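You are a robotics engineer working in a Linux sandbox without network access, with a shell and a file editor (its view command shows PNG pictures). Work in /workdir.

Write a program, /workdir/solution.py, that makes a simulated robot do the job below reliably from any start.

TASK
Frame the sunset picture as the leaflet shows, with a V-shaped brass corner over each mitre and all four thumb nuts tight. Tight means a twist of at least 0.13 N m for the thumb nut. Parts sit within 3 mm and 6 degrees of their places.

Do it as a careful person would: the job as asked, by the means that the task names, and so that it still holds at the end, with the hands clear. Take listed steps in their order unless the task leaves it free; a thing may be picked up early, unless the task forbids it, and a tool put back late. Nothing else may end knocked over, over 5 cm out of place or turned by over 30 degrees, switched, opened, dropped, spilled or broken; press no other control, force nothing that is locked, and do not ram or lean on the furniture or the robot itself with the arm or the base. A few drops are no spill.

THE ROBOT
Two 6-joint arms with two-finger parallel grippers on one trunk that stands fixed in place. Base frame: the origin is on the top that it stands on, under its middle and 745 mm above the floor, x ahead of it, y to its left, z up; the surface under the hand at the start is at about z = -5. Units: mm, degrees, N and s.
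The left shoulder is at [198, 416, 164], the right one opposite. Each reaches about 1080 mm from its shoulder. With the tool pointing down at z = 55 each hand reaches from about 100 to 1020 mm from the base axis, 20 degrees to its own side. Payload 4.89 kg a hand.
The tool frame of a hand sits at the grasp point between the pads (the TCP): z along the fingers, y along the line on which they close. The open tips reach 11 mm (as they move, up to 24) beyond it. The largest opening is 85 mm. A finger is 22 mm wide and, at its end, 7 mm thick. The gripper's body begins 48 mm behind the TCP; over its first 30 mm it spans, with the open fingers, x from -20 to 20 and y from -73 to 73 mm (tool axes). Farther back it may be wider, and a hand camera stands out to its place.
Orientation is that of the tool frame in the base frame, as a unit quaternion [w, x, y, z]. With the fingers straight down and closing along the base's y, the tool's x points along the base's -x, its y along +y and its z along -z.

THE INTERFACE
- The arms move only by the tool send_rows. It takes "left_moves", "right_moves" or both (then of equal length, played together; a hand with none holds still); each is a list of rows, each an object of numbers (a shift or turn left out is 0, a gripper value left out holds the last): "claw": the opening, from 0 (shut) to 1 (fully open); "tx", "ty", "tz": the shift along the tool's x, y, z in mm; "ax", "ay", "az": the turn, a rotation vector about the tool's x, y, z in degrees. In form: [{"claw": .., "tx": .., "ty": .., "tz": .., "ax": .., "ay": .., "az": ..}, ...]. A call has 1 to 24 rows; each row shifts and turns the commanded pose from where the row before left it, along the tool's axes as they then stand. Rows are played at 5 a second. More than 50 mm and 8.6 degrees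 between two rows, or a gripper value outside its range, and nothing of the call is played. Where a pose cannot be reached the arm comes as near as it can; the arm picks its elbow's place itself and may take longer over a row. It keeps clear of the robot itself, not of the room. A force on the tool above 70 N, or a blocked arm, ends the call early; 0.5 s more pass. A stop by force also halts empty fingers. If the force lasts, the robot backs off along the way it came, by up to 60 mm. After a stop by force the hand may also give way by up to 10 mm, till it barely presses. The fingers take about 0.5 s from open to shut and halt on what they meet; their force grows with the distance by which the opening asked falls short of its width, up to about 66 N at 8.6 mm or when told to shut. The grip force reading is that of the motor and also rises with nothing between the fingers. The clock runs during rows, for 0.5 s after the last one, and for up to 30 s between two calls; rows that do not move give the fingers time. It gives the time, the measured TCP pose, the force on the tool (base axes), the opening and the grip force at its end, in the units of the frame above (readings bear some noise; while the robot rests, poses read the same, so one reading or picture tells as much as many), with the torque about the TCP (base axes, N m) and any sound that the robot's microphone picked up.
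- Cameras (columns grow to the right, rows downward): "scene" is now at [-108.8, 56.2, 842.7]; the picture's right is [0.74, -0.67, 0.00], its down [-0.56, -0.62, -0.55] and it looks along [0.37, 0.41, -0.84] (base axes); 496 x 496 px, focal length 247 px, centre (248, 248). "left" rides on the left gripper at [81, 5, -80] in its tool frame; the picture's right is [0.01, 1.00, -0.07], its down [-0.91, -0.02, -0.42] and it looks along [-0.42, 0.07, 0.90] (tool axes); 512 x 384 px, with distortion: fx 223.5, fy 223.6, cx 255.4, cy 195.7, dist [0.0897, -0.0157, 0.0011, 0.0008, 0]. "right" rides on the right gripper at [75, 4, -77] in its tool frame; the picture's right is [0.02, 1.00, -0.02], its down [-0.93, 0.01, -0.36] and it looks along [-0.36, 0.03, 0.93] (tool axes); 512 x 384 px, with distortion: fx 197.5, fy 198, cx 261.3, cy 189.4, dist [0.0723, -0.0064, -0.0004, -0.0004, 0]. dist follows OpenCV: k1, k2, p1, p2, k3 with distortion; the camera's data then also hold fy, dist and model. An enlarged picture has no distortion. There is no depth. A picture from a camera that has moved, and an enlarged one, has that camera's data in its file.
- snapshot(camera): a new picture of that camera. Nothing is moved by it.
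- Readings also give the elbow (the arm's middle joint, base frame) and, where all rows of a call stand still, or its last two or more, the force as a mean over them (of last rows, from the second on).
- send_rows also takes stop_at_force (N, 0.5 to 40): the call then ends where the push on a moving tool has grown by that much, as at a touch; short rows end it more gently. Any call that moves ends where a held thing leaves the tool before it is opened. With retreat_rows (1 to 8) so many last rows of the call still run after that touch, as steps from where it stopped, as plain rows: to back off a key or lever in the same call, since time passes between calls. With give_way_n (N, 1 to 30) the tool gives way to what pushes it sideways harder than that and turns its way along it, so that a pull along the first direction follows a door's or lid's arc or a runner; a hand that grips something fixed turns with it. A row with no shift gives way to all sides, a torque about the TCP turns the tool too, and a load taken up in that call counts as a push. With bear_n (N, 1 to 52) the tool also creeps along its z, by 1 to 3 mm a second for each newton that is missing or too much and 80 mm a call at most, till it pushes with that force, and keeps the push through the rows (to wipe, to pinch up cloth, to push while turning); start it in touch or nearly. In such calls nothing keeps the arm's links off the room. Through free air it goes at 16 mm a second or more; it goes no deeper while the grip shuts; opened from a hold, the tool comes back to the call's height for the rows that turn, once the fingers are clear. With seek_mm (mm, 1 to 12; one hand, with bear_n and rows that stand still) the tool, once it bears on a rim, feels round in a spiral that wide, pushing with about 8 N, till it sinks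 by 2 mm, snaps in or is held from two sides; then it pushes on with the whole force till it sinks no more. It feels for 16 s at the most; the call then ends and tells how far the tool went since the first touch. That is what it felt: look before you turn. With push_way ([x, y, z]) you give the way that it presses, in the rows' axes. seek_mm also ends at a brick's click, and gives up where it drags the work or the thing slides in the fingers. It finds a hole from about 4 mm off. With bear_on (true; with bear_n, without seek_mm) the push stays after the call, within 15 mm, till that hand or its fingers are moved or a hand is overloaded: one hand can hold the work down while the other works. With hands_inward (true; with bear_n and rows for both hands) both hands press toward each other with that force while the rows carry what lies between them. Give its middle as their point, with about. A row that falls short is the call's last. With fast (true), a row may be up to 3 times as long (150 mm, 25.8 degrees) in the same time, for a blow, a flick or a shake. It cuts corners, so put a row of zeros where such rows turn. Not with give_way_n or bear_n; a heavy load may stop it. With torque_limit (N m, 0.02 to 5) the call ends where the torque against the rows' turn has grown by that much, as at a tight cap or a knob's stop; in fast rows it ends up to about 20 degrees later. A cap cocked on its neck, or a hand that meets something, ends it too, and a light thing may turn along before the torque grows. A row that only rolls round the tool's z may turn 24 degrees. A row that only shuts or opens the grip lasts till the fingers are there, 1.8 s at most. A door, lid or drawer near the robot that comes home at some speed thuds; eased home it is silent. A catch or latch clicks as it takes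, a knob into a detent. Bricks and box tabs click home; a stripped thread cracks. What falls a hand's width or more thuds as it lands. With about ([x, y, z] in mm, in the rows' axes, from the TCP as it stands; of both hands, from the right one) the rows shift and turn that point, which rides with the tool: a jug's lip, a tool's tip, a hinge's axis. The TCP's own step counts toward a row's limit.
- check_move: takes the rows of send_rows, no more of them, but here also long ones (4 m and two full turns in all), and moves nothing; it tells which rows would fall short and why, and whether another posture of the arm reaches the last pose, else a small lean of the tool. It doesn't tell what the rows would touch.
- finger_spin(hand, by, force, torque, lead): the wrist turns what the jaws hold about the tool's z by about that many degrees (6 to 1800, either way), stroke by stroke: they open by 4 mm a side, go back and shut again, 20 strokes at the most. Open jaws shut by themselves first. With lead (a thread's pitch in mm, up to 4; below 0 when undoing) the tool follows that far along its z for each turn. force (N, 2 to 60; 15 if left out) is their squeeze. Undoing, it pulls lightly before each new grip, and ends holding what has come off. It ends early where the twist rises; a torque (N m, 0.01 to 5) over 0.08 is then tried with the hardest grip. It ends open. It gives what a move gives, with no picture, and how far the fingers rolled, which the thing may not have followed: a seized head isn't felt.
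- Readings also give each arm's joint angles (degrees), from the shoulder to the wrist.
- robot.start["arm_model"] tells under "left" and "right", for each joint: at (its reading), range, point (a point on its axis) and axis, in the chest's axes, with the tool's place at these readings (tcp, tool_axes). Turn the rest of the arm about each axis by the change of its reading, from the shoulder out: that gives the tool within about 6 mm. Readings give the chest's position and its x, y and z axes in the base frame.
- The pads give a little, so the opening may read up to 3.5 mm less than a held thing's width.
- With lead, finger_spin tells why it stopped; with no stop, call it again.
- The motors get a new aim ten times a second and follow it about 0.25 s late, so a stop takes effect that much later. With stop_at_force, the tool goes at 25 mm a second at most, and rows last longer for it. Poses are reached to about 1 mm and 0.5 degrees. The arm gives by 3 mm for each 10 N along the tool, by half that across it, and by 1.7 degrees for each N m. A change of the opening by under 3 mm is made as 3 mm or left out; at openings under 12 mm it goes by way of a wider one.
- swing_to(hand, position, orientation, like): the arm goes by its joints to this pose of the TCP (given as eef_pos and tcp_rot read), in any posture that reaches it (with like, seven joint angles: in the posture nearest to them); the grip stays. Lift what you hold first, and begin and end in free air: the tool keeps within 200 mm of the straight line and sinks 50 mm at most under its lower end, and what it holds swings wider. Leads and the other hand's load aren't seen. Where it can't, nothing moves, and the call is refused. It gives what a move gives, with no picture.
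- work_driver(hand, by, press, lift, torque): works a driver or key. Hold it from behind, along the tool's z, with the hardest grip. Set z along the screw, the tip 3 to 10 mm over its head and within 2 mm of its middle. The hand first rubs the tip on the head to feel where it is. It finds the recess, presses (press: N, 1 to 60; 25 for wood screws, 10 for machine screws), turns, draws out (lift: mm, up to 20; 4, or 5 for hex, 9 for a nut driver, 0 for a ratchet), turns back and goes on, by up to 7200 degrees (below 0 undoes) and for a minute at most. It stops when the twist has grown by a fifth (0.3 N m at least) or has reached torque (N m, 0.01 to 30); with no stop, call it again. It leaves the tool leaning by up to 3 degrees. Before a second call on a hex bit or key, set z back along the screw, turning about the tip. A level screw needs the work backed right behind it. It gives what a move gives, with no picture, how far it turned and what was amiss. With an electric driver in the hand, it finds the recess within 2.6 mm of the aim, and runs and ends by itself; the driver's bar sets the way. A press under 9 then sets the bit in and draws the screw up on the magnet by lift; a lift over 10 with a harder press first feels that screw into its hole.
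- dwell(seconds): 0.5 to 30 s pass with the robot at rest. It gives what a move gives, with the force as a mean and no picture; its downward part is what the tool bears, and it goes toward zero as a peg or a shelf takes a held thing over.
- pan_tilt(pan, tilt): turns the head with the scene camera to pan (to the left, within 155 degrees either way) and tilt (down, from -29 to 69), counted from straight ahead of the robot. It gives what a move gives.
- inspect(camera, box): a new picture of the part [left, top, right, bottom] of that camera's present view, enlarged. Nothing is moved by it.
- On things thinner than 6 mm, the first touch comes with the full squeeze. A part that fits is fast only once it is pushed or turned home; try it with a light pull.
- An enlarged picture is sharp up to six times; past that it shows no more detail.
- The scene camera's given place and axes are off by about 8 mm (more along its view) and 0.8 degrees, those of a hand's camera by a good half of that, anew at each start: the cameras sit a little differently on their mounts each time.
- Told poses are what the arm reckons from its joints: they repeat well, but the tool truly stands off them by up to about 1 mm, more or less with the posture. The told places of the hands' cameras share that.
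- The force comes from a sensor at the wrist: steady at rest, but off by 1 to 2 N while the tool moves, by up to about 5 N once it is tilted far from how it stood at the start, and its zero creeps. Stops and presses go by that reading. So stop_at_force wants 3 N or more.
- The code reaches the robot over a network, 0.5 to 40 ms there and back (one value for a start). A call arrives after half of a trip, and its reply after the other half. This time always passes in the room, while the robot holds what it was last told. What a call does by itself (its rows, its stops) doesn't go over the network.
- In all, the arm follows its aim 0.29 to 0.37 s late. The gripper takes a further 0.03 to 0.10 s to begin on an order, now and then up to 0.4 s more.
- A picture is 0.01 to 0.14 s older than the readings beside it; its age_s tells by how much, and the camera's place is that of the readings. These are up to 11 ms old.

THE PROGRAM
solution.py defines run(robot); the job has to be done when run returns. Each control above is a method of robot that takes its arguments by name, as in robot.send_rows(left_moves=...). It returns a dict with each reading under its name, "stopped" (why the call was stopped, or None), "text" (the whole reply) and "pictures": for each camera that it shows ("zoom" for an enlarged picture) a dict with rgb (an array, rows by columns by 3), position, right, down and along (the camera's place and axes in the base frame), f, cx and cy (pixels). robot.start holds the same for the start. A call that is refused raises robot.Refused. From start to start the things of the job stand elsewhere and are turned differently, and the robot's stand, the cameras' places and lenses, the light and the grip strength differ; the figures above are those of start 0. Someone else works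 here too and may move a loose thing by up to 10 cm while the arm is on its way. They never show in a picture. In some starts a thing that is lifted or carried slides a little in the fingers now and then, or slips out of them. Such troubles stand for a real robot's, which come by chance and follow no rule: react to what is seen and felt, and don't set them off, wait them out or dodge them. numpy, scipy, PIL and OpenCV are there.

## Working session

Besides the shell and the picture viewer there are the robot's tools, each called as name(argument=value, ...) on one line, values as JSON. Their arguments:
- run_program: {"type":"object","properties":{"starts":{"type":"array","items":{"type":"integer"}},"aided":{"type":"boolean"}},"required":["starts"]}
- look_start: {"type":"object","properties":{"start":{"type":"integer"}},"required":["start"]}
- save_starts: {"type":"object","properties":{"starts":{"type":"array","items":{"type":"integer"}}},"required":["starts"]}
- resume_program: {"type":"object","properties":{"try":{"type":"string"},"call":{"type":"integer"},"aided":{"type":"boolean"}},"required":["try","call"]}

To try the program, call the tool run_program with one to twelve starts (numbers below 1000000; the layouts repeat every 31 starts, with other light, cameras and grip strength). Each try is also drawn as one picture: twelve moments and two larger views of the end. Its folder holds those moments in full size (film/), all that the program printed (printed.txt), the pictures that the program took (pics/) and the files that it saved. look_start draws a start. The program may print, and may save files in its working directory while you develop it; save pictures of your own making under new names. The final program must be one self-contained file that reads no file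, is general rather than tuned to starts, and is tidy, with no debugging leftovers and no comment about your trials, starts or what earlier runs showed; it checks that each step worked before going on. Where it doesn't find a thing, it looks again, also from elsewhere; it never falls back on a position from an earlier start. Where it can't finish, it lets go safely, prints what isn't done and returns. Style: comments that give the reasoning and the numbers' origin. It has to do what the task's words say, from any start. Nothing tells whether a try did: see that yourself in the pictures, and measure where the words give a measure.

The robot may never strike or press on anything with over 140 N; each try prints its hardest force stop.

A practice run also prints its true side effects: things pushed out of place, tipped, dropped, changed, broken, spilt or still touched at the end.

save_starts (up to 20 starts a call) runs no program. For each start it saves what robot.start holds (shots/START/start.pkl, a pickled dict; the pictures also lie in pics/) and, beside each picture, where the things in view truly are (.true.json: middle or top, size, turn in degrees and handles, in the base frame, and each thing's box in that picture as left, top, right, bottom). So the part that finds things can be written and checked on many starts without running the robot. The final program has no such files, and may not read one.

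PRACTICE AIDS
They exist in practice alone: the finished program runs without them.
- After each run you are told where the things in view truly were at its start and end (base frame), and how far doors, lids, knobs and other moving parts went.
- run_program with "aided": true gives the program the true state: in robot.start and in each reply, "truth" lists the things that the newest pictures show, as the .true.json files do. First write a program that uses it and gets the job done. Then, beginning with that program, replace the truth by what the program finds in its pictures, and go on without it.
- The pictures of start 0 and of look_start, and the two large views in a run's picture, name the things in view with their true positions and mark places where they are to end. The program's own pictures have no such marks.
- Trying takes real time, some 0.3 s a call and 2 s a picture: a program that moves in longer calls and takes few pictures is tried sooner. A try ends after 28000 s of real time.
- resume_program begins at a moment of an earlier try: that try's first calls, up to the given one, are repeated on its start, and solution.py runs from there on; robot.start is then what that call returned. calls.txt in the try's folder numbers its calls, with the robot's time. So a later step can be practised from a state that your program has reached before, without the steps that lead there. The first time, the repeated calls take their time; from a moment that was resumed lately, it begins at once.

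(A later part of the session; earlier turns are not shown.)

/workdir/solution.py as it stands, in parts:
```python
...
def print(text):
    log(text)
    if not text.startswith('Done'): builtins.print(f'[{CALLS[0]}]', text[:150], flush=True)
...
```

```bash
cd /workdir; sed -n 248,258p src/b_arm.py; sed -n 1,94p src/c_camera.py; cat src/j_nuts.py src/l_sheetfall.py; cat build.sh
```

```text
        return self.send([{'tz': advance}] + [{'az': step}] * count, **options)

    def wiggle(self, radius, force):
        """Bears down with this force while it circles twice, as one eases a part onto pins."""
        centre = self.aim
        ring = [shift(*apply(turn('z', angle), [radius, 0, 0])) @ centre for angle in range(0, 720, 60)]
        way = {'push_way': np.round(-centre[2, :3], 3).tolist()} if tilt_of(centre) > 5 else {}
        self.play([centre, *ring, centre, centre], bear_n=force, **way)
        # The push stays on after the call, and the arm gives 0.3 mm for each newton of it.
        self.aim = shift(z=self.pose[2, 3] - 0.3 * force - centre[2, 3]) @ centre
        self.doubt[2, 2] += 1

# ---------------------------------------------------------------------------------------------------------------------
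# Pictures

def told_pose(data):
    u, _, vt = np.linalg.svd(np.array([data['right'], data['down'], data['along']], float).T)
    pose = shift(*data['position'])
    pose[:3, :3] = u @ vt
    return pose


class Picture:
    """A picture with its camera. `hidden` lists convex bodies (corner points, base frame) that stand in the way."""

    def __init__(self, data, error=np.zeros(6), hidden=()):
        self.rgb = np.asarray(data['rgb'], np.float32)
        self.told = told_pose(data)
        self.pose = self.told @ motion(error)
        self.focal = np.array([data['f'], data.get('fy', data['f'])])
        self.centre = np.array([data['cx'], data['cy']]) - 0.5  # the told centre counts from the pixels' corners
        self.distortion = np.array(data.get('dist', np.zeros(5)), float)
        self.size = np.array(self.rgb.shape[1::-1])
        self.hidden = list(hidden)

    @property
    def place(self):
        return self.pose[:3, 3]

    def clear(self):
        return self.open_view(margin=1).astype(np.float32)

    def grain(self):
        """Which way the edges run: a vector at twice the angle of their normal, of length 1 where one is clear."""
        gy, gx = np.gradient(np.log(cv2.GaussianBlur(self.rgb, (0, 0), 0.8) + 20), axis=(0, 1))
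        field = np.dstack([(gx * gx - gy * gy).sum(2), (2 * gx * gy).sum(2)])
        return cv2.GaussianBlur(field / ((gx * gx + gy * gy).sum(2) + 0.02 ** 2)[..., None], (0, 0), 1.2)

    def project(self, points, pose=None):
        """Pixel places and depths of points. What lies behind or far beside the camera lands outside the picture."""
        local = apply(inverse(self.pose if pose is None else pose), points)
        depth = local[..., 2]
        x, y = local[..., 0] / np.maximum(depth, 1e-3), local[..., 1] / np.maximum(depth, 1e-3)
        r2 = np.minimum(x * x + y * y, 3.0)  # the lens formula folds back far outside the picture
        k1, k2, p1, p2, k3 = self.distortion
        gain = 1 + r2 * (k1 + r2 * (k2 + r2 * k3))
        xy = np.stack([x * gain + 2 * p1 * np.clip(x * y, -3, 3) + p2 * (r2 + 2 * np.minimum(x * x, 3)),
                       y * gain + 2 * p2 * np.clip(x * y, -3, 3) + p1 * (r2 + 2 * np.minimum(y * y, 3))], -1)
        return np.clip(xy * self.focal + self.centre, -2e4, 2e4), depth

    def colours(self, pixels, image=None):
        pixels = pixels.astype(np.float32)
        return cv2.remap(self.rgb if image is None else image, pixels[..., 0], pixels[..., 1], cv2.INTER_LINEAR,
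                         borderMode=cv2.BORDER_REPLICATE)

    def open_view(self, more=(), margin=3):
        """A mask of the pixels that no known body covers."""
        mask = np.ones(self.rgb.shape[:2], np.uint8)
        for body in [*self.hidden, *more]:
            pairs = np.array(list(itertools.combinations(body, 2)))
            points = (pairs[:, :1] + np.linspace(0, 1, 7)[:, None] * (pairs[:, 1:] - pairs[:, :1])).reshape(-1, 3)
            pixels, depth = self.project(points)
            if (depth > 5).sum() > 2:
                cv2.fillConvexPoly(mask, cv2.convexHull(np.round(pixels[depth > 5]).astype(np.int32)), 0)
        return cv2.erode(mask, np.ones((2 * margin + 1,) * 2, np.uint8), borderValue=0)


def gripper_bodies(tool, opening):
    """The fingers and their links as boxes, a little larger than they show in the hand's own pictures."""
    half, tip = opening / 2, tip_reach(opening)
    bodies = [box_corners((-40, -45, -140), (40, 45, -62))]
    for side in (-1, 1):
        bodies.append(box_corners((-12.5, side * (half - 1), tip - 42), (12.5, side * (half + 15), tip + 1)))
        bodies.append(np.r_[box_corners((-21, side * (half - 1), tip - 52), (21, side * (half + 34), tip - 32)),
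                            box_corners((-21, side * 5, -80), (21, side * 76, -62))])
    return [apply(tool, body) for body in bodies]


# ---------------------------------------------------------------------------------------------------------------------
# Fitting a part's outline to the edges in pictures

class Outline:
    """Points on a part's edges, each with the edge's direction, the way out of the face, and the wall below it."""

    def __init__(self, points=(), along=(), outward=(), wall=None):
        self.points, self.along, self.outward = (np.reshape(a, (-1, 3)).astype(float) for a in (points, along, outward))
        self.wall = np.zeros_like(self.points) + (0 if wall is None else wall)

    def columns(self):
        return self.points, self.along, self.outward, self.wall

    def __add__(self, other):
        return Outline(*(np.r_[a, b] for a, b in zip(self.columns(), other.columns())))

# ---------------------------------------------------------------------------------------------------------------------
# Tightening the nuts

# Single readings of the twist scatter by 0.03 N m, so means count: the more readings, the nearer their mean may be to the
# 0.13 asked. From about 0.2 on, weak fingers slip or the whole frame turns.
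TIGHT = ((2, 0.32), (4, 0.24), (8, 0.19), (12, 0.17))


def over_stud(cell, place):
    """The tool on a stud's axis. With the tips 3.5 mm over the brass, the pads cover the nut on its whole way down."""
    return shift(*place[:3, 3]) @ shift(z=3.5 + tip_reach(2 * NUT_RADIUS * cell.scale)) @ DOWN


def stroke_range(cell, arm, tool, room=3):
    """The widest range of the last joint in which the hand can turn about the tool's axis, or None if that is small."""
    joints = arm.chain.solve(lying(*tool[:3, 3], cell.heading(arm, tool[:3, 3])) @ DOWN)
    if joints is None or 3 * arm.chain.slack(joints) < room:
        return None
    runs = [[]]
    for angle in range(-165, 166, 15):
        joints[5] = arm.chain.roll_sign * angle
        if cell.clearance(arm, joints, parked=True) > room + 5:
            runs[-1].append(angle)
        else:
            runs.append([])
    run = max(runs, key=len)
    return (run[0], run[-1]) if len(run) > 7 else None


def twist(arm, width, room, force):
    """Turns on with about this grip force, 2 degrees at a time. True once the nut is tight, False if it runs freely."""
    zeros, twists = [], []
    for _ in range(4):
        arm.play([arm.aim])
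        zeros.append(arm.torque[2])
    for squeeze in (2.5, 5.5, 9):  # no harder than need be: hard pads chatter on the knurl, which shakes the frame along
        arm.grip(width - squeeze)
        if arm.reading('grip_force') > force:
            break
    for _ in range(int(room / 2)):
        arm.play([arm.aim @ turn('z', 2)] * 2)
        twists.append(arm.torque[2] - np.mean(zeros))
        if any(len(twists) >= count and np.mean(twists[-count:]) > enough for count, enough in TIGHT):
            log('twists', squeeze, arm.reading('grip_force'), np.array(twists))
            return True
        if len(twists) >= 16 and np.mean(twists[-8:]) < 0.04:
            break
    log('twists', squeeze, arm.reading('grip_force'), np.array(twists))
    return False


def tighten(cell, nut):
    """Runs a nut down in strokes with a light grip, and then tightens it. It has about 8 turns to go."""
    width, tool = grip_width(nut), over_stud(cell, nut.pose)
    ranges = [(arm, stroke_range(cell, arm, tool)) for arm in cell.arms]
    arm, span = next((pair for pair in ranges if pair[1]), (None, None))
    if arm is None:
        raise Trouble('neither hand can turn this nut')
    cell.change_to(arm)
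    joints = arm.chain.solve(lying(*tool[:3, 3], cell.heading(arm, tool[:3, 3])) @ DOWN)
    joints[5] = arm.chain.roll_sign * np.clip(arm.chain.roll_sign * arm.joints[5], *span)
    tool = arm.chain.forward(joints)
    cell.travel(arm, shift(z=30) @ tool, opening=width + 10)
    if arm.lower(tool, step=4) and arm.pose[2, 3] > tool[2, 3] + 2:
        raise Trouble('the fingers met something beside the nut')
    turned, force = 0, 33
    while turned < 12 * 360 and not nut.done:
        arm.roll(span[0], advance=round(arm.aim[2, 3] - tool[2, 3], 1))
        arm.grip(width - 2.5)
        if abs(arm.opening - width) > 1.7:
            raise cell.unseat(nut, 'is not on its stud')
        stiff = arm.roll(span[1], advance=1.2, torque_limit=0.08)  # the advance presses the nut into its thread
        turned += arm.chain.roll_sign * arm.joints[5] - span[0]
        log('stroke', round(turned), stiff, arm.opening, arm.force, arm.torque[2])
        arm.grip(width + 8)
        if stiff:
            arm.roll(span[0], advance=round(arm.aim[2, 3] - tool[2, 3], 1))
            nut.done, force = twist(arm, width, min(span[1] - span[0], 80), force), force + 8
            turned += arm.chain.roll_sign * arm.joints[5] - span[0]
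            arm.grip(width + 8)
    arm.rise(45)
    if not nut.done:
        raise Trouble('the nut does not get tight')


def slide_frame(cell):
    """Slides the frame by one of its rails, if a stud stands so close to a base that no hand can turn a nut on it."""
    studs = [turns[0] for turns in cell.free_seats('nut')] + [nut.seat for nut in cell.seated('nut') if not nut.done]

    @functools.lru_cache(maxsize=None)
    def workable(x, y, z, room):
        return any(stroke_range(cell, arm, over_stud(cell, shift(x, y, z)), room) for arm in cell.arms)

    def all_workable(pose, room, grid):
        return all(workable(*np.round((pose @ stud)[:2, 3] / grid) * grid, round((pose @ stud)[2, 3]), room) for stud in studs)

    pictures = find_panel_again(cell, cell.working)  # it may have turned along with the last nut
    if all_workable(cell.panel.pose, 6, 1):
        return
    start = cell.panel.pose
    mat = Map(pictures, [likeness(tones_of(cell, picture), MAT) for picture in pictures], *search_area(cell, 0, start[:3, 3]), 4)
    things = mat.points[(mat.values < 0.5) & (cell.panel.distance(mat.points, axes=2) > 15)]
    moves = []
    for x, y, yaw in itertools.product(range(-140, 141, 10), range(-140, 141, 10), range(-24, 25, 8)):
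        moves.append((np.hypot(x, y) + abs(yaw), start @ lying(x, y, 0, yaw)))
    plans = []
    for cost, goal in sorted(moves, key=lambda move: move[0]):
        if plans and cost > -best_first(plans)[0][0]:
            break
        if all_workable(goal, 14, 5):
            swept = np.min([Part('panel', between(start, goal, share), cell.scale).distance(things, axes=2)
                            for share in (0.25, 0.5, 0.75, 1)], axis=0)
            for arm, rail in itertools.product(cell.arms, cell.seated(*RAIL_HALF)):
                for grip, extra in grips_of(rail, 0)[:2]:
                    if cell.ease(arm, [pose @ rail.seat @ grip for pose in (shift(z=40) @ start, start, goal)]) > 8:
                        extra += 20 * (arm is not cell.working) + 2 * (rail.kind == 'short rail')
                        plans.append((-cost - extra - 4 * np.sum(swept < 10), arm, rail, grip, goal))
    if not plans:
        raise Trouble('there is no place for the frame at which all its nuts can be turned')
    _, arm, rail, grip, goal = best_first(plans)[0]
    log('slide', best_first(plans)[0][0], arm.name, rail.kind, six_of(inverse(start) @ goal))
    cell.change_to(arm)
    hold, width = rail.seat @ grip, grip_width(rail)
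    cell.travel(arm, shift(z=25) @ start @ hold, opening=width + 10)
    if arm.lower(start @ hold) and arm.pose[2, 3] > (start @ hold)[2, 3] + 2.5:
        raise Trouble('the fingers met something beside the rail')
    arm.grip(0)
    hold, count = inverse(start) @ arm.aim, int(max(apart(start, goal)[0] / 4, apart(start, goal)[1] / 2)) + 1
    arm.play([between(start, goal, (i + 1) / count) @ hold for i in range(count)], stop_at_force=25)
    log('slid', arm.force, arm.torque)
    cell.set_panel(lying(*(arm.pose @ inverse(hold))[:2, 3], start[2, 3], yaw_of(arm.pose @ inverse(hold))))
    arm.grip(width + 8)
    arm.rise(40)
    find_panel_again(cell, arm)
    if not all_workable(cell.panel.pose, 6, 1):
        raise Trouble('the frame did not slide far enough')


def screw_on(cell):
    slide_frame(cell)
    if all(nut.done for nut in cell.seated('nut')):
        put_flat(cell, 'nut')
    tighten(cell, cell.seated('nut')[-1])


# ---------------------------------------------------------------------------------------------------------------------
# A picture or pane that has fallen, or rides on the pins, mostly has an edge in the air. The lower finger goes under
# that and tips the sheet up till both fingers can shut on it.

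def find_fallen_sheet(cell, kind):
    """The sheet as it lies near where it was lost, which may be on its seat. None if it has to be sought in the rack."""
    for last in cell.loose(kind):
        if not last.stands:
            cell.lost[kind] = last.centre
            cell.parts.remove(last)
    part, pictures = Part(kind, lying(*cell.lost.get(kind, cell.slot)[:2], cell.table, 50 * cell.attempt), cell.scale), []
    window = polygon(rectangle(*np.array(SHEET) - BAR['mount'])[::-1], THICKNESS['mount']).scaled(cell.scale)
    cell.astray.add(kind)
    for height, aside in ((400, (90, 0, 0)), (260, (0, 60, 0))):
        for side in (-1, 1):
            for picture in cell.view(cell.left, apply(part.pose, side * np.array(aside)), height):
                pictures.append(show_tint(cell, picture) if kind == 'pane' else picture)
        marks = [(0.45, part.pose)]
        for _, pose in candidates(cell, pictures, kind, part.centre)[:20]:
            pose, share = fit_pose(pictures, part.outline, pose, [5] * 6, (8, 5, 3, 2), tolerance=1.2)
            outer, inner = (best_supported(pictures, outline, [pose])[0] for outline in (part.outline, window))
            if apply(pose, part.outline.points)[:, 2].min() > cell.table - height / 20:
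                marks.append(((share + outer) / 2 - 0.7 * inner, pose))  # the mount is of the same size, but has a window
        mark, part.pose = best_first(marks)[0]
        log('fallen', kind, P(part.pose), mark)
    if mark < 0.58:  # sheets reach 0.65 or more, look-alikes about 0.5
        return None
    if kind == 'picture' and sum(shows_print(cell, picture, part) for picture in pictures) < 0:
        part.pose = turned_over(part)
    cell.parts = [other for other in cell.parts if other.kind != kind] + [part]
    for seat in seats_of(kind, cell.scale)[0]:
        if np.all(np.less(apart(cell.panel.pose @ seat, part.pose), (4, 2))):
            part.seat, part.pose = seat, cell.panel.pose @ seat
    return part


def scoop_up(cell, part):
    """Takes a lying sheet by a long edge. Returns the end, the tool's offset, the seat and the bar for laying it."""
    opening, holds = 50.0, []

    def tools_for(pose, end, offset, slant):
        upper = pose if pose[2, 2] > 0 else turned_over(Part(part.kind, pose, part.scale))
        tool = tipped(part, upper, slant, 0) @ inverse(upper) @ pose @ edge_grip(part, end) @ offset
        return functools.partial(finger_under, part, upper, tool, opening)

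    faces = [part.pose] + [turned_over(part)] * (part.kind == 'pane')
    for face, yaw, end, slant in itertools.product(faces, (0, 180), (1, -1), (20, 28, 38, 50)):
        pose = face @ turn('z', yaw)
        for bite, aside in itertools.product(np.arange(BITE, 5, -2), (0, 10, -10)):  # 5 mm would not hold the pane
            tool_at = tools_for(pose, end, shift(x=aside), slant)
            if min(hand_room(cell, part, tool_at(0, gap, bite), opening) for gap in (0, 12, 24)) > 0.5:
                tools = [tool_at(0, 0, bite), tool_at(0, 24, bite), shift(z=40) @ tool_at(slant - 8, 0, bite)]
                cost = (BITE - bite) / 2 + (90 - tilt_of(tools[0])) / 3  # the edge may slide off a steep pad
                holds += [(cell.ease(arm, tools), cost, arm, pose, end, shift(x=aside), slant, bite) for arm in cell.arms]
                break
    try:
        (arm, part.pose, end, offset, slant, bite), seat, bar = plan_sheet(cell, part, holds)
    except Trouble:
        shove(cell, part)
        raise
    tool_at = tools_for(part.pose, end, offset, slant)
    outside = tool_at(0, bite + 6, bite)
    cell.change_to(arm)
    cell.travel(arm, shift(z=40) @ outside, opening)
    if arm.lower(outside, force=3):
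        bite -= (arm.pose[2, 3] + 0.5 - outside[2, 3]) / np.sin(np.radians(slant))
    log('scoop', arm.name, end, slant, tilt_of(arm.pose), bite)
    if bite < 4:
        raise Trouble(f'there is no room for a finger under the {part.kind}')
    # Shutting, the lower finger tips it by the last 9 degrees.
    arm.play([tool_at(0, gap, bite) for gap in np.linspace(bite + 6, -3, 9)]
             + [tool_at(angle, -3, bite) for angle in range(slant - 8)], stop_at_force=15)
    offset = offset @ shift(z=bite - BITE)
    width = THICKNESS[part.kind] * part.scale + 2  # the pins may hold it askew in the fingers
    take_up(cell, arm, part, width, arm.aim @ inverse(edge_grip(part, end) @ offset))
    return end, offset, seat, bar
#!/bin/bash
# ./build.sh [dev main file]  -> solution.py
cd /workdir
cat src/[a-y]_*.py ${1:-src/z_main.py} > solution.py
python3 -m py_compile solution.py && wc -l solution.py
```

```bash
cd /workdir && cat > dev/final.py <<'E'
#!/usr/bin/env python3
# builds the clean solution.py and lints it
import glob, ast, re, builtins, sys
text = ''.join(open(f).read() for f in sorted(glob.glob('/workdir/src/[a-z]_*.py')))
lines = [l for l in text.split('\n') if not re.match(r'\s*(log|DEBUG\.append)\(', l)]
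text = re.sub(r'\n{2,}(# -{20,})', r'\n\n\n\1', '\n'.join(lines)).rstrip() + '\n'
tree = ast.parse(text)
if '-n' not in sys.argv: open('/workdir/solution.py', 'w').write(text)
for i, l in enumerate(text.split('\n'), 1):
    if len(l) > 120 and '-l' in sys.argv: print(i, l)
print('lines', text.count('\n'), 'long', sum(len(l) > 120 for l in text.split('\n')))
loads = [n.id for n in ast.walk(tree) if isinstance(n, ast.Name) and isinstance(n.ctx, ast.Load)]
attrs = [n.attr for n in ast.walk(tree) if isinstance(n, ast.Attribute) and isinstance(n.ctx, ast.Load)]
top = set()
for n in tree.body:
    if isinstance(n, (ast.FunctionDef, ast.ClassDef)): top.add(n.name)
    elif isinstance(n, (ast.Import, ast.ImportFrom)): top |= {a.asname or a.name for a in n.names}
    else: top |= {m.id for m in ast.walk(n) if isinstance(m, ast.Name) and isinstance(m.ctx, ast.Store)}
print('unused top', [t for t in top if t not in loads and t != 'run'])
print('unused attr', {n.attr for n in ast.walk(tree) if isinstance(n, ast.Attribute) and isinstance(n.ctx, ast.Store) and n.attr not in attrs},
      [f.name for c in tree.body if isinstance(c, ast.ClassDef) for f in c.body if isinstance(f, ast.FunctionDef) and f.name not in attrs and '__' not in f.name])
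for f in [f for n in tree.body for f in (n.body if isinstance(n, ast.ClassDef) else [n]) if isinstance(f, ast.FunctionDef)]:
    st = {m.id for m in ast.walk(f) if isinstance(m, ast.Name) and isinstance(m.ctx, ast.Store)} | {m.arg for m in ast.walk(f) if isinstance(m, ast.arg)}
    st |= {m.name for m in ast.walk(f) if isinstance(m, (ast.FunctionDef, ast.ExceptHandler)) and m is not f and m.name}
    ld = {m.id for m in ast.walk(f) if isinstance(m, ast.Name) and isinstance(m.ctx, ast.Load)}
    if st - ld - {'_', 'self'}: print('unused in', f.name, st - ld - {'_', 'self'})
    if ld - st - top - set(dir(builtins)): print('undefined in', f.name, ld - st - top - set(dir(builtins)))
    if st & top: print('shadows in', f.name, st & top)
E
chmod +x dev/final.py; dev/final.py -n
```

```text
lines 2725 long 71
unused top []
unused attr set() []
shadows in shift {'z'}
shadows in lying {'z'}
shadows in __init__ {'z'}
shadows in pose {'z'}
shadows in polygon {'z'}
shadows in circle {'z'}
shadows in leaflet_distance {'z'}
unused in is_on_seat {'pose'}
shadows in stroke_range {'run'}
shadows in slide_frame {'z'}
unused in clear_spot {'mark'}
shadows in solids_of {'z'}
shadows in resting {'z'}
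shadows in turning_moves {'tipped'}
```

```bash
cd /workdir && grep -n '.\{121,\}' src/*.py | grep -v '^\S* *log(' | sed 's/^src\/\(.\)_[a-z]*.py:/\1/' | grep -v ': *log('
```

```text
c118:        outline += Outline(a + steps * along, [along] * len(steps), [[along[1], -along[0], 0]] * len(steps), [0, 0, -wall])
c139:    normal *= np.sign(np.sum(normal * (picture.project(outline.points + 0.3 * outline.outward)[0] - pixels), 1))[:, None]
c145:        at = np.clip(np.round(pixels + side * (np.minimum(span, 6) + 1)[:, None] * normal), 0, picture.size - 1).astype(int)
d71:    """How else a fallen part may look from above: a rail on its outer side or tipped onto its lip, a nut on its side."""
e8:RACK_ZONE = ((-340, 400, 0), (-90, 620, 175))  # from the leaflet's foot: kept clear of until the upright sheets are found
e121:                   max(gap(centres, radii + 50, theirs, other.chain.radii), gap(centres, radii + least, theirs, other.chain.radii) / 4),
e124:                   np.min(self.room_distance(points)) + 10, *(4 * np.abs(joints - stop).max() - 12 for stop in arm.barred))
e149:        ends = [shift(*unit(spoke) * np.clip(np.linalg.norm(spoke), *radii) - spoke) @ top for spoke, top in zip(spokes, tops)]
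e200:                ways.append((np.sum((least - wanted) * [1, 0.3]), [arm.chain.forward(joints) for joints in path[1:-1]] + [goal]))
e240:            for arm.parking in itertools.takewhile(is_free, itertools.dropwhile(lambda joints: not is_free(joints), sweep)):
e289:        return Picture(self.call('inspect', camera=arm.name, box=box)['pictures']['zoom'], arm.camera_error, picture.hidden)
f24:    With `around` (mm) each value is taken against its surroundings and kept within 1, so that faint shapes count too."""
f47:        """(score, pose) of the best places for a pattern: the mean under its `plus` less that under its `minus` points."""
f59:        return best_first((float(best[row, column]), self.frame @ lying(self.xs[column], self.ys[row], 0, turns[row, column]))
f66:    The edges are grouped by the way they face, and the weakest group counts extra: a rail's short ends then tell as much
f75:        total, weights = total + weight * (grain[..., 0] * (y * y - x * x) - 2 * grain[..., 1] * x * y), weights + weight
f88:    """(support, pose) after searching along each of these steps (shifts and turns) in turn, `count` times either way."""
f98:    lights = [cv2.blur(np.log(picture.rgb.min(2) + 10), (2, 2)) for picture in pictures]  # white is bright in all colours
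f133:    """Fits its foot and sloping sides in a survey's pictures, and reckons it `margin` nearer and wider than it seems."""
f164:# For each kind: its material, half the width of its face, the turns to try, and the height of its origin. Those that are
f168:         'long rail': ('walnut', 13, np.arange(0, 360, 4.0), 0), 'short rail': ('walnut', 13, np.arange(0, 360, 4.0), 0),
f176:    tones = np.dstack([light.mean(2), light[..., 0] - light[..., 2], light[..., 1] - (light[..., 0] + light[..., 2]) / 2])
f177:    values, seen = sample(picture, tones, ground_grid(cell.leaflet, np.arange(-420, -20, 6.0), np.arange(-450, 600, 6.0)))
f215:    things = [other for other in cell.loose(*LOOKS.keys() - {kind}) + cell.seated(*LOOKS) if LOOKS[other.kind][0] in materials]
f222:    """(mark, pose) of the places whose shape, colour and edges fit this kind of part; the mark goes up to 1. A part that
f236:            looks += [(shape_of(kind)[0], 22, turn('z', way) @ turn('x', 12) @ turn('z', -way)) for way in range(0, 360, 45)]
f246:        shapes, colours = Map(pictures, marked, frame @ slope, half, 2, around=8), Map(pictures, alike, frame @ slope, half, 2)
f274:    """(mark, part) of the loose parts of this kind that the pictures show, the likeliest first. Two things cannot lie in
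f319:            support, pose = climb(pictures, outline, pose, np.diag([5, 0, 0.3, 0, 0.2, 0])[::2], 9)  # it may stand off the middle
f320:            local = inverse(cell.leaflet) @ pose  # the panel's edge, or a bar of the mount's rest, can look much the same
g28:        heading = cell.heading(arm, point)  # the picture's long side goes across the mat; far places are seen at a slant
g93:    for sheet in [part for part in cell.seated('picture', *BAR) if part.done][-1:]:  # it has play, so it counts for less
g109:    Turned views fix the camera's place across the tool, leaning ones its place along it, near and far ones the scale."""
g130:    numbers, share = fit_edges(pictures, outline_at, [0] * 10 + [cell.scale, 0], spread, (16, 10, 6, 4, 2, 1.2, 1), camera_at)
g150:    pose, share = fit_pose(pictures, frame_outline(cell), guess, reaches[0] * np.array([0.7, 0.7, 1e-4, 1e-4, 1e-4, 0.3]),
h10:    return min(((point - arm.chain.base)[:2] for point in points for arm in (cell.left, cell.right)), key=np.linalg.norm)
h201:    slots = [found[0][1] @ shift(0, (side * SLOT_GAP + THICKNESS['pane']) / 2 * s, (SLOT_FLOOR + SHEET[1]) * s) @ turn('x', 90)
h210:    """A carried sheet's poses from upright to its slant. Upright, its foot is over the near or the far bar of the mount,
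h219:    its ease and cost, the arm, the sheet's pose with the side that goes up, the end, and the tool's offset from there."""
h225:        laying.append(shift(*(apply(place, [0, SHEET[1] * part.scale, 0]) - apply(laying[-1], [0, 0, 24]))) @ laying[-1])
h262:    strips = cv2.blur(picture.colours(picture.project(ground_grid(tool @ shift(z=foot_depth(part)), xs, ys))[0]), (1, 9))[4:-4]
h288:    steps = [*np.linspace((first, thickness, BITE - 2), (22, thickness, 12), 7)[1:], (22, 0, 12), (22, -3, 12), (21, -3, 12),
h297:    """Measures the panel and the held sheet, and lowers that onto its foot at a slant. Returns the pose meant for it."""
h309:    # The sheet was taken to within a few mm. If its foot is farther off, it has swung in the fingers, most likely outward.
h321:    """Stands the held sheet upright on the panel, with its ends between pin and stud. It settles on its foot between the
h329:    # If it has swung, it stands on its far corner, and would drop out of open fingers. So it is pressed round about that.
i42:    """How near the fingers (22 mm wide, 7 mm thick at the end, then spreading) and the camera get to the table and to other
i104:    """Whether a nut is upside down: the rim of its 6 mm bore is a step from light to dark, while a dome's middle gleams."""
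i106:    inner, outer = (sample(picture, np.log(picture.rgb.sum(2) + 30), middles + circle(0, 0, 0, radius, count=24).points)[0]
i176:        if not is_covered(cell, arm, part, arm.pose) and measure_part(cell, arm, part, [cell.look(arm)], 2, (3, 1.5, 1)) < least:
i203:    """Rails and corners have play, so the aim is taken at the stud itself: a flat top 3 mm wide, with a 1 mm chamfer."""
i216:    """Finds how a part lies in the fingers. The pads fix it across them, but thin card may droop; and if the edges don't
i240:        return cell.ease(arm, [stop], arm.load) > 8 and np.linalg.norm(nearest_spoke(cell, apply(stop, arm.load))) > BULGE
i251:    # The hand first stops where its camera looks at the middle of the panel, and so sees edges all round. Spacer and mount
i284:    # On top of its stud a nut is 3 mm too high; on their pins a corner is 5 mm and the others 13 or more. Less than that
i309:        pose, share = fit_pose(pictures, part.outline.solid(), part.pose, (1, 1, 1e-3, 1e-3, 1e-3, 1), (3, 2), tolerance=1.2)
j5:# Single readings of the twist scatter by 0.03 N m, so means count: the more readings, the nearer their mean may be to the
j37:    for squeeze in (2.5, 5.5, 9):  # no harder than need be: hard pads chatter on the knurl, which shakes the frame along
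j96:        return all(workable(*np.round((pose @ stud)[:2, 3] / grid) * grid, round((pose @ stud)[2, 3]), room) for stud in studs)
j102:    mat = Map(pictures, [likeness(tones_of(cell, picture), MAT) for picture in pictures], *search_area(cell, 0, start[:3, 3]), 4)
k30:    mat = Map(pictures, [likeness(tones_of(cell, picture), MAT) for picture in pictures], *search_area(cell, 0, None), 5)
k86:        return np.min([other.distance(points) for other in (cell.panel, *cell.parts) if other is not part], 0).clip(None, 25).mean()
k94:    """Lowers the fingers on either side of a part, so much deeper than this pose unless they touch what it lies on. They
k119:    if not grips or grips[0][0] < (-3, -0.5)[cell.attempt % 2] or part.kind in BAR:  # a tight grip is tried every other time
k159:    sides = [[(yaw, 40), (yaw + 180, -10), (yaw, 28), (yaw + 180, 2)] for yaw in yaw_of(part.pose) + np.array([90, -90])]
k176:        place, rest = lying(*part.centre[:2], cell.table, yaw_of(cell.spot if nut else part.pose) + yaw), resting(part, roll)
k190:    """The width by which a part at this roll is taken, and the ways (tool from its place, its new pose) to turn it on."""
l7:    """The sheet as it lies near where it was lost, which may be on its seat. None if it has to be sought in the rack."""
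l12:    part, pictures = Part(kind, lying(*cell.lost.get(kind, cell.slot)[:2], cell.table, 50 * cell.attempt), cell.scale), []
l24:                marks.append(((share + outer) / 2 - 0.7 * inner, pose))  # the mount is of the same size, but has a window
l55:                holds += [(cell.ease(arm, tools), cost, arm, pose, end, shift(x=aside), slant, bite) for arm in cell.arms]
```

```bash
cd /workdir && wc -l src/*.py && cat dev/final.py && cat build.sh dev/b.sh && cat dev/ed.py
```

```text
   107 src/a_head.py
   258 src/b_arm.py
   213 src/c_camera.py
   132 src/d_parts.py
   325 src/e_cell.py
   324 src/f_find.py
   166 src/g_survey.py
   367 src/h_sheets.py
   369 src/i_flat.py
   145 src/j_nuts.py
   237 src/k_fallen.py
    77 src/l_sheetfall.py
    38 src/z_main.py
  2758 total
#!/usr/bin/env python3
# builds the clean solution.py and lints it
import glob, ast, re, builtins, sys
text = ''.join(open(f).read() for f in sorted(glob.glob('/workdir/src/[a-z]_*.py')))
lines = [l for l in text.split('\n') if not re.match(r'\s*(log|DEBUG\.append)\(', l)]
text = re.sub(r'\n{2,}(# -{20,})', r'\n\n\n\1', '\n'.join(lines)).rstrip() + '\n'
tree = ast.parse(text)
if '-n' not in sys.argv: open('/workdir/solution.py', 'w').write(text)
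for i, l in enumerate(text.split('\n'), 1):
    if len(l) > 120 and '-l' in sys.argv: print(i, l)
print('lines', text.count('\n'), 'long', sum(len(l) > 120 for l in text.split('\n')))
loads = [n.id for n in ast.walk(tree) if isinstance(n, ast.Name) and isinstance(n.ctx, ast.Load)]
attrs = [n.attr for n in ast.walk(tree) if isinstance(n, ast.Attribute) and isinstance(n.ctx, ast.Load)]
top = set()
for n in tree.body:
    if isinstance(n, (ast.FunctionDef, ast.ClassDef)): top.add(n.name)
    elif isinstance(n, (ast.Import, ast.ImportFrom)): top |= {a.asname or a.name for a in n.names}
    else: top |= {m.id for m in ast.walk(n) if isinstance(m, ast.Name) and isinstance(m.ctx, ast.Store)}
print('unused top', [t for t in top if t not in loads and t != 'run'])
print('unused attr', {n.attr for n in ast.walk(tree) if isinstance(n, ast.Attribute) and isinstance(n.ctx, ast.Store) and n.attr not in attrs},
      [f.name for c in tree.body if isinstance(c, ast.ClassDef) for f in c.body if isinstance(f, ast.FunctionDef) and f.name not in attrs and '__' not in f.name])
for f in [f for n in tree.body for f in (n.body if isinstance(n, ast.ClassDef) else [n]) if isinstance(f, ast.FunctionDef)]:
    st = {m.id for m in ast.walk(f) if isinstance(m, ast.Name) and isinstance(m.ctx, ast.Store)} | {m.arg for m in ast.walk(f) if isinstance(m, ast.arg)}
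    st |= {m.name for m in ast.walk(f) if isinstance(m, (ast.FunctionDef, ast.ExceptHandler)) and m is not f and m.name}
    ld = {m.id for m in ast.walk(f) if isinstance(m, ast.Name) and isinstance(m.ctx, ast.Load)}
    if st - ld - {'_', 'self'}: print('unused in', f.name, st - ld - {'_', 'self'})
    if ld - st - top - set(dir(builtins)): print('undefined in', f.name, ld - st - top - set(dir(builtins)))
    if st & top: print('shadows in', f.name, st & top)
#!/bin/bash
# ./build.sh [dev main file]  -> solution.py
cd /workdir
cat src/[a-y]_*.py ${1:-src/z_main.py} > solution.py
python3 -m py_compile solution.py && wc -l solution.py
#!/bin/bash
# dev/b.sh [last step] [attempts] [resume dir] [resume step]
cd /workdir; { cat src/z_main.py dev/devlib.py dev/tail.py; echo "LAST = ${1:-99}"; echo "ATTEMPTS = ${2:-4}"; if [ -n "$3" ]; then echo "RESUME = ('$3', $4)"; grep "STEP $4\b" runs/$3/log.txt >&2; else echo "RESUME = None"; fi; } > dev/_m.py; ./build.sh dev/_m.py
import glob
def sub(old, new, count=1):
    hits = [(f, open(f).read()) for f in sorted(glob.glob('/workdir/src/*.py') + ['/workdir/dev/devlib.py', '/workdir/dev/tail.py'])]
    hits = [(f, s) for f, s in hits if old in s]
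    n = sum(s.count(old) for f, s in hits)
    assert n == count, (n, old[:80])
    for f, s in hits: open(f, 'w').write(s.replace(old, new))
def block(first, until, new):
    """replace from `first` up to (not including) `until`"""
    hits = [(f, open(f).read()) for f in sorted(glob.glob('/workdir/src/*.py'))]
    hits = [(f, s) for f, s in hits if first in s]
    assert len(hits) == 1 and hits[0][1].count(first) == 1, first
    f, s = hits[0]; a = s.index(first); b = s.index(until, a + 1) if until else len(s)
    open(f, 'w').write(s[:a] + new + s[b:])
```

```bash
cd /workdir && grep -n '.\{121,\}' src/*.py | grep -v ': *log(' ; cat src/z_main.py
```

```text
src/c_camera.py:118:        outline += Outline(a + steps * along, [along] * len(steps), [[along[1], -along[0], 0]] * len(steps), [0, 0, -wall])
src/c_camera.py:139:    normal *= np.sign(np.sum(normal * (picture.project(outline.points + 0.3 * outline.outward)[0] - pixels), 1))[:, None]
src/c_camera.py:145:        at = np.clip(np.round(pixels + side * (np.minimum(span, 6) + 1)[:, None] * normal), 0, picture.size - 1).astype(int)
src/d_parts.py:71:    """How else a fallen part may look from above: a rail on its outer side or tipped onto its lip, a nut on its side."""
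src/e_cell.py:8:RACK_ZONE = ((-340, 400, 0), (-90, 620, 175))  # from the leaflet's foot: kept clear of until the upright sheets are found
src/e_cell.py:121:                   max(gap(centres, radii + 50, theirs, other.chain.radii), gap(centres, radii + least, theirs, other.chain.radii) / 4),
src/e_cell.py:124:                   np.min(self.room_distance(points)) + 10, *(4 * np.abs(joints - stop).max() - 12 for stop in arm.barred))
src/e_cell.py:149:        ends = [shift(*unit(spoke) * np.clip(np.linalg.norm(spoke), *radii) - spoke) @ top for spoke, top in zip(spokes, tops)]
src/e_cell.py:200:                ways.append((np.sum((least - wanted) * [1, 0.3]), [arm.chain.forward(joints) for joints in path[1:-1]] + [goal]))
src/e_cell.py:240:            for arm.parking in itertools.takewhile(is_free, itertools.dropwhile(lambda joints: not is_free(joints), sweep)):
src/e_cell.py:289:        return Picture(self.call('inspect', camera=arm.name, box=box)['pictures']['zoom'], arm.camera_error, picture.hidden)
src/f_find.py:24:    With `around` (mm) each value is taken against its surroundings and kept within 1, so that faint shapes count too."""
src/f_find.py:47:        """(score, pose) of the best places for a pattern: the mean under its `plus` less that under its `minus` points."""
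src/f_find.py:59:        return best_first((float(best[row, column]), self.frame @ lying(self.xs[column], self.ys[row], 0, turns[row, column]))
src/f_find.py:66:    The edges are grouped by the way they face, and the weakest group counts extra: a rail's short ends then tell as much
src/f_find.py:75:        total, weights = total + weight * (grain[..., 0] * (y * y - x * x) - 2 * grain[..., 1] * x * y), weights + weight
src/f_find.py:88:    """(support, pose) after searching along each of these steps (shifts and turns) in turn, `count` times either way."""
src/f_find.py:98:    lights = [cv2.blur(np.log(picture.rgb.min(2) + 10), (2, 2)) for picture in pictures]  # white is bright in all colours
src/f_find.py:133:    """Fits its foot and sloping sides in a survey's pictures, and reckons it `margin` nearer and wider than it seems."""
src/f_find.py:164:# For each kind: its material, half the width of its face, the turns to try, and the height of its origin. Those that are
src/f_find.py:168:         'long rail': ('walnut', 13, np.arange(0, 360, 4.0), 0), 'short rail': ('walnut', 13, np.arange(0, 360, 4.0), 0),
src/f_find.py:176:    tones = np.dstack([light.mean(2), light[..., 0] - light[..., 2], light[..., 1] - (light[..., 0] + light[..., 2]) / 2])
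src/f_find.py:177:    values, seen = sample(picture, tones, ground_grid(cell.leaflet, np.arange(-420, -20, 6.0), np.arange(-450, 600, 6.0)))
src/f_find.py:215:    things = [other for other in cell.loose(*LOOKS.keys() - {kind}) + cell.seated(*LOOKS) if LOOKS[other.kind][0] in materials]
src/f_find.py:222:    """(mark, pose) of the places whose shape, colour and edges fit this kind of part; the mark goes up to 1. A part that
src/f_find.py:236:            looks += [(shape_of(kind)[0], 22, turn('z', way) @ turn('x', 12) @ turn('z', -way)) for way in range(0, 360, 45)]
src/f_find.py:246:        shapes, colours = Map(pictures, marked, frame @ slope, half, 2, around=8), Map(pictures, alike, frame @ slope, half, 2)
src/f_find.py:274:    """(mark, part) of the loose parts of this kind that the pictures show, the likeliest first. Two things cannot lie in
src/f_find.py:319:            support, pose = climb(pictures, outline, pose, np.diag([5, 0, 0.3, 0, 0.2, 0])[::2], 9)  # it may stand off the middle
src/f_find.py:320:            local = inverse(cell.leaflet) @ pose  # the panel's edge, or a bar of the mount's rest, can look much the same
src/g_survey.py:28:        heading = cell.heading(arm, point)  # the picture's long side goes across the mat; far places are seen at a slant
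src/g_survey.py:93:    for sheet in [part for part in cell.seated('picture', *BAR) if part.done][-1:]:  # it has play, so it counts for less
src/g_survey.py:109:    Turned views fix the camera's place across the tool, leaning ones its place along it, near and far ones the scale."""
src/g_survey.py:130:    numbers, share = fit_edges(pictures, outline_at, [0] * 10 + [cell.scale, 0], spread, (16, 10, 6, 4, 2, 1.2, 1), camera_at)
src/g_survey.py:150:    pose, share = fit_pose(pictures, frame_outline(cell), guess, reaches[0] * np.array([0.7, 0.7, 1e-4, 1e-4, 1e-4, 0.3]),
src/h_sheets.py:10:    return min(((point - arm.chain.base)[:2] for point in points for arm in (cell.left, cell.right)), key=np.linalg.norm)
src/h_sheets.py:201:    slots = [found[0][1] @ shift(0, (side * SLOT_GAP + THICKNESS['pane']) / 2 * s, (SLOT_FLOOR + SHEET[1]) * s) @ turn('x', 90)
src/h_sheets.py:210:    """A carried sheet's poses from upright to its slant. Upright, its foot is over the near or the far bar of the mount,
src/h_sheets.py:219:    its ease and cost, the arm, the sheet's pose with the side that goes up, the end, and the tool's offset from there."""
src/h_sheets.py:225:        laying.append(shift(*(apply(place, [0, SHEET[1] * part.scale, 0]) - apply(laying[-1], [0, 0, 24]))) @ laying[-1])
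src/h_sheets.py:262:    strips = cv2.blur(picture.colours(picture.project(ground_grid(tool @ shift(z=foot_depth(part)), xs, ys))[0]), (1, 9))[4:-4]
src/h_sheets.py:288:    steps = [*np.linspace((first, thickness, BITE - 2), (22, thickness, 12), 7)[1:], (22, 0, 12), (22, -3, 12), (21, -3, 12),
src/h_sheets.py:297:    """Measures the panel and the held sheet, and lowers that onto its foot at a slant. Returns the pose meant for it."""
src/h_sheets.py:309:    # The sheet was taken to within a few mm. If its foot is farther off, it has swung in the fingers, most likely outward.
src/h_sheets.py:321:    """Stands the held sheet upright on the panel, with its ends between pin and stud. It settles on its foot between the
src/h_sheets.py:329:    # If it has swung, it stands on its far corner, and would drop out of open fingers. So it is pressed round about that.
src/i_flat.py:42:    """How near the fingers (22 mm wide, 7 mm thick at the end, then spreading) and the camera get to the table and to other
src/i_flat.py:104:    """Whether a nut is upside down: the rim of its 6 mm bore is a step from light to dark, while a dome's middle gleams."""
src/i_flat.py:106:    inner, outer = (sample(picture, np.log(picture.rgb.sum(2) + 30), middles + circle(0, 0, 0, radius, count=24).points)[0]
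src/i_flat.py:176:        if not is_covered(cell, arm, part, arm.pose) and measure_part(cell, arm, part, [cell.look(arm)], 2, (3, 1.5, 1)) < least:
src/i_flat.py:203:    """Rails and corners have play, so the aim is taken at the stud itself: a flat top 3 mm wide, with a 1 mm chamfer."""
src/i_flat.py:216:    """Finds how a part lies in the fingers. The pads fix it across them, but thin card may droop; and if the edges don't
src/i_flat.py:240:        return cell.ease(arm, [stop], arm.load) > 8 and np.linalg.norm(nearest_spoke(cell, apply(stop, arm.load))) > BULGE
src/i_flat.py:251:    # The hand first stops where its camera looks at the middle of the panel, and so sees edges all round. Spacer and mount
src/i_flat.py:284:    # On top of its stud a nut is 3 mm too high; on their pins a corner is 5 mm and the others 13 or more. Less than that
src/i_flat.py:309:        pose, share = fit_pose(pictures, part.outline.solid(), part.pose, (1, 1, 1e-3, 1e-3, 1e-3, 1), (3, 2), tolerance=1.2)
src/j_nuts.py:5:# Single readings of the twist scatter by 0.03 N m, so means count: the more readings, the nearer their mean may be to the
src/j_nuts.py:37:    for squeeze in (2.5, 5.5, 9):  # no harder than need be: hard pads chatter on the knurl, which shakes the frame along
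src/j_nuts.py:96:        return all(workable(*np.round((pose @ stud)[:2, 3] / grid) * grid, round((pose @ stud)[2, 3]), room) for stud in studs)
src/j_nuts.py:102:    mat = Map(pictures, [likeness(tones_of(cell, picture), MAT) for picture in pictures], *search_area(cell, 0, start[:3, 3]), 4)
src/k_fallen.py:30:    mat = Map(pictures, [likeness(tones_of(cell, picture), MAT) for picture in pictures], *search_area(cell, 0, None), 5)
src/k_fallen.py:86:        return np.min([other.distance(points) for other in (cell.panel, *cell.parts) if other is not part], 0).clip(None, 25).mean()
src/k_fallen.py:94:    """Lowers the fingers on either side of a part, so much deeper than this pose unless they touch what it lies on. They
src/k_fallen.py:119:    if not grips or grips[0][0] < (-3, -0.5)[cell.attempt % 2] or part.kind in BAR:  # a tight grip is tried every other time
src/k_fallen.py:159:    sides = [[(yaw, 40), (yaw + 180, -10), (yaw, 28), (yaw + 180, 2)] for yaw in yaw_of(part.pose) + np.array([90, -90])]
src/k_fallen.py:176:        place, rest = lying(*part.centre[:2], cell.table, yaw_of(cell.spot if nut else part.pose) + yaw), resting(part, roll)
src/k_fallen.py:190:    """The width by which a part at this roll is taken, and the ways (tool from its place, its new pose) to turn it on."""
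src/l_sheetfall.py:7:    """The sheet as it lies near where it was lost, which may be on its seat. None if it has to be sought in the rack."""
src/l_sheetfall.py:12:    part, pictures = Part(kind, lying(*cell.lost.get(kind, cell.slot)[:2], cell.table, 50 * cell.attempt), cell.scale), []
src/l_sheetfall.py:24:                marks.append(((share + outer) / 2 - 0.7 * inner, pose))  # the mount is of the same size, but has a window
src/l_sheetfall.py:55:                holds += [(cell.ease(arm, tools), cost, arm, pose, end, shift(x=aside), slant, bite) for arm in cell.arms]

# ---------------------------------------------------------------------------------------------------------------------
# The job

ATTEMPTS = 9
STEPS = [('finding the kit', get_ready), ('measuring the right camera', call_in_right),
         ('the picture', lay_sheet, 'picture'), ('finding the pane', look_at_pane),
         ('the spacer', put_card, 'spacer'), ('the window mount', put_card, 'mount'), ('the pane', lay_sheet, 'pane'),
         *[('a long rail', put_flat, 'long rail')] * 2, *[('a short rail', put_flat, 'short rail')] * 2,
         ('bringing the studs within reach', slide_frame),
         *[('a brass corner', put_flat, 'corner')] * 4, *[('a thumb nut', screw_on)] * 4]


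def carry_out(cell, name, step, *arguments):
    """Tries a step until it works; after each failure the hand is emptied and lifted. True if it worked."""
    for cell.attempt in range(ATTEMPTS):
        try:
            step(cell, *arguments)
            print(f'Done: {name}.')
            return True
        except Trouble as trouble:
            print(f'Trouble with {name}: {trouble}.')
        for _ in range(2):  # the part may slip while it is being put back
            try:
                let_go(cell, cell.working)
                break
            except Trouble as trouble:
                print(f'Trouble letting go: {trouble}.')
    return False


def run(robot):
    cell = Cell(robot)
    for index, step in enumerate(STEPS):
        if not carry_out(cell, *step):
            print('Not done: ' + ', '.join(name for name, *_ in STEPS[index:]) + '.')
            break
    carry_out(cell, 'taking the hands clear', lambda cell: cell.park(cell.working))
```

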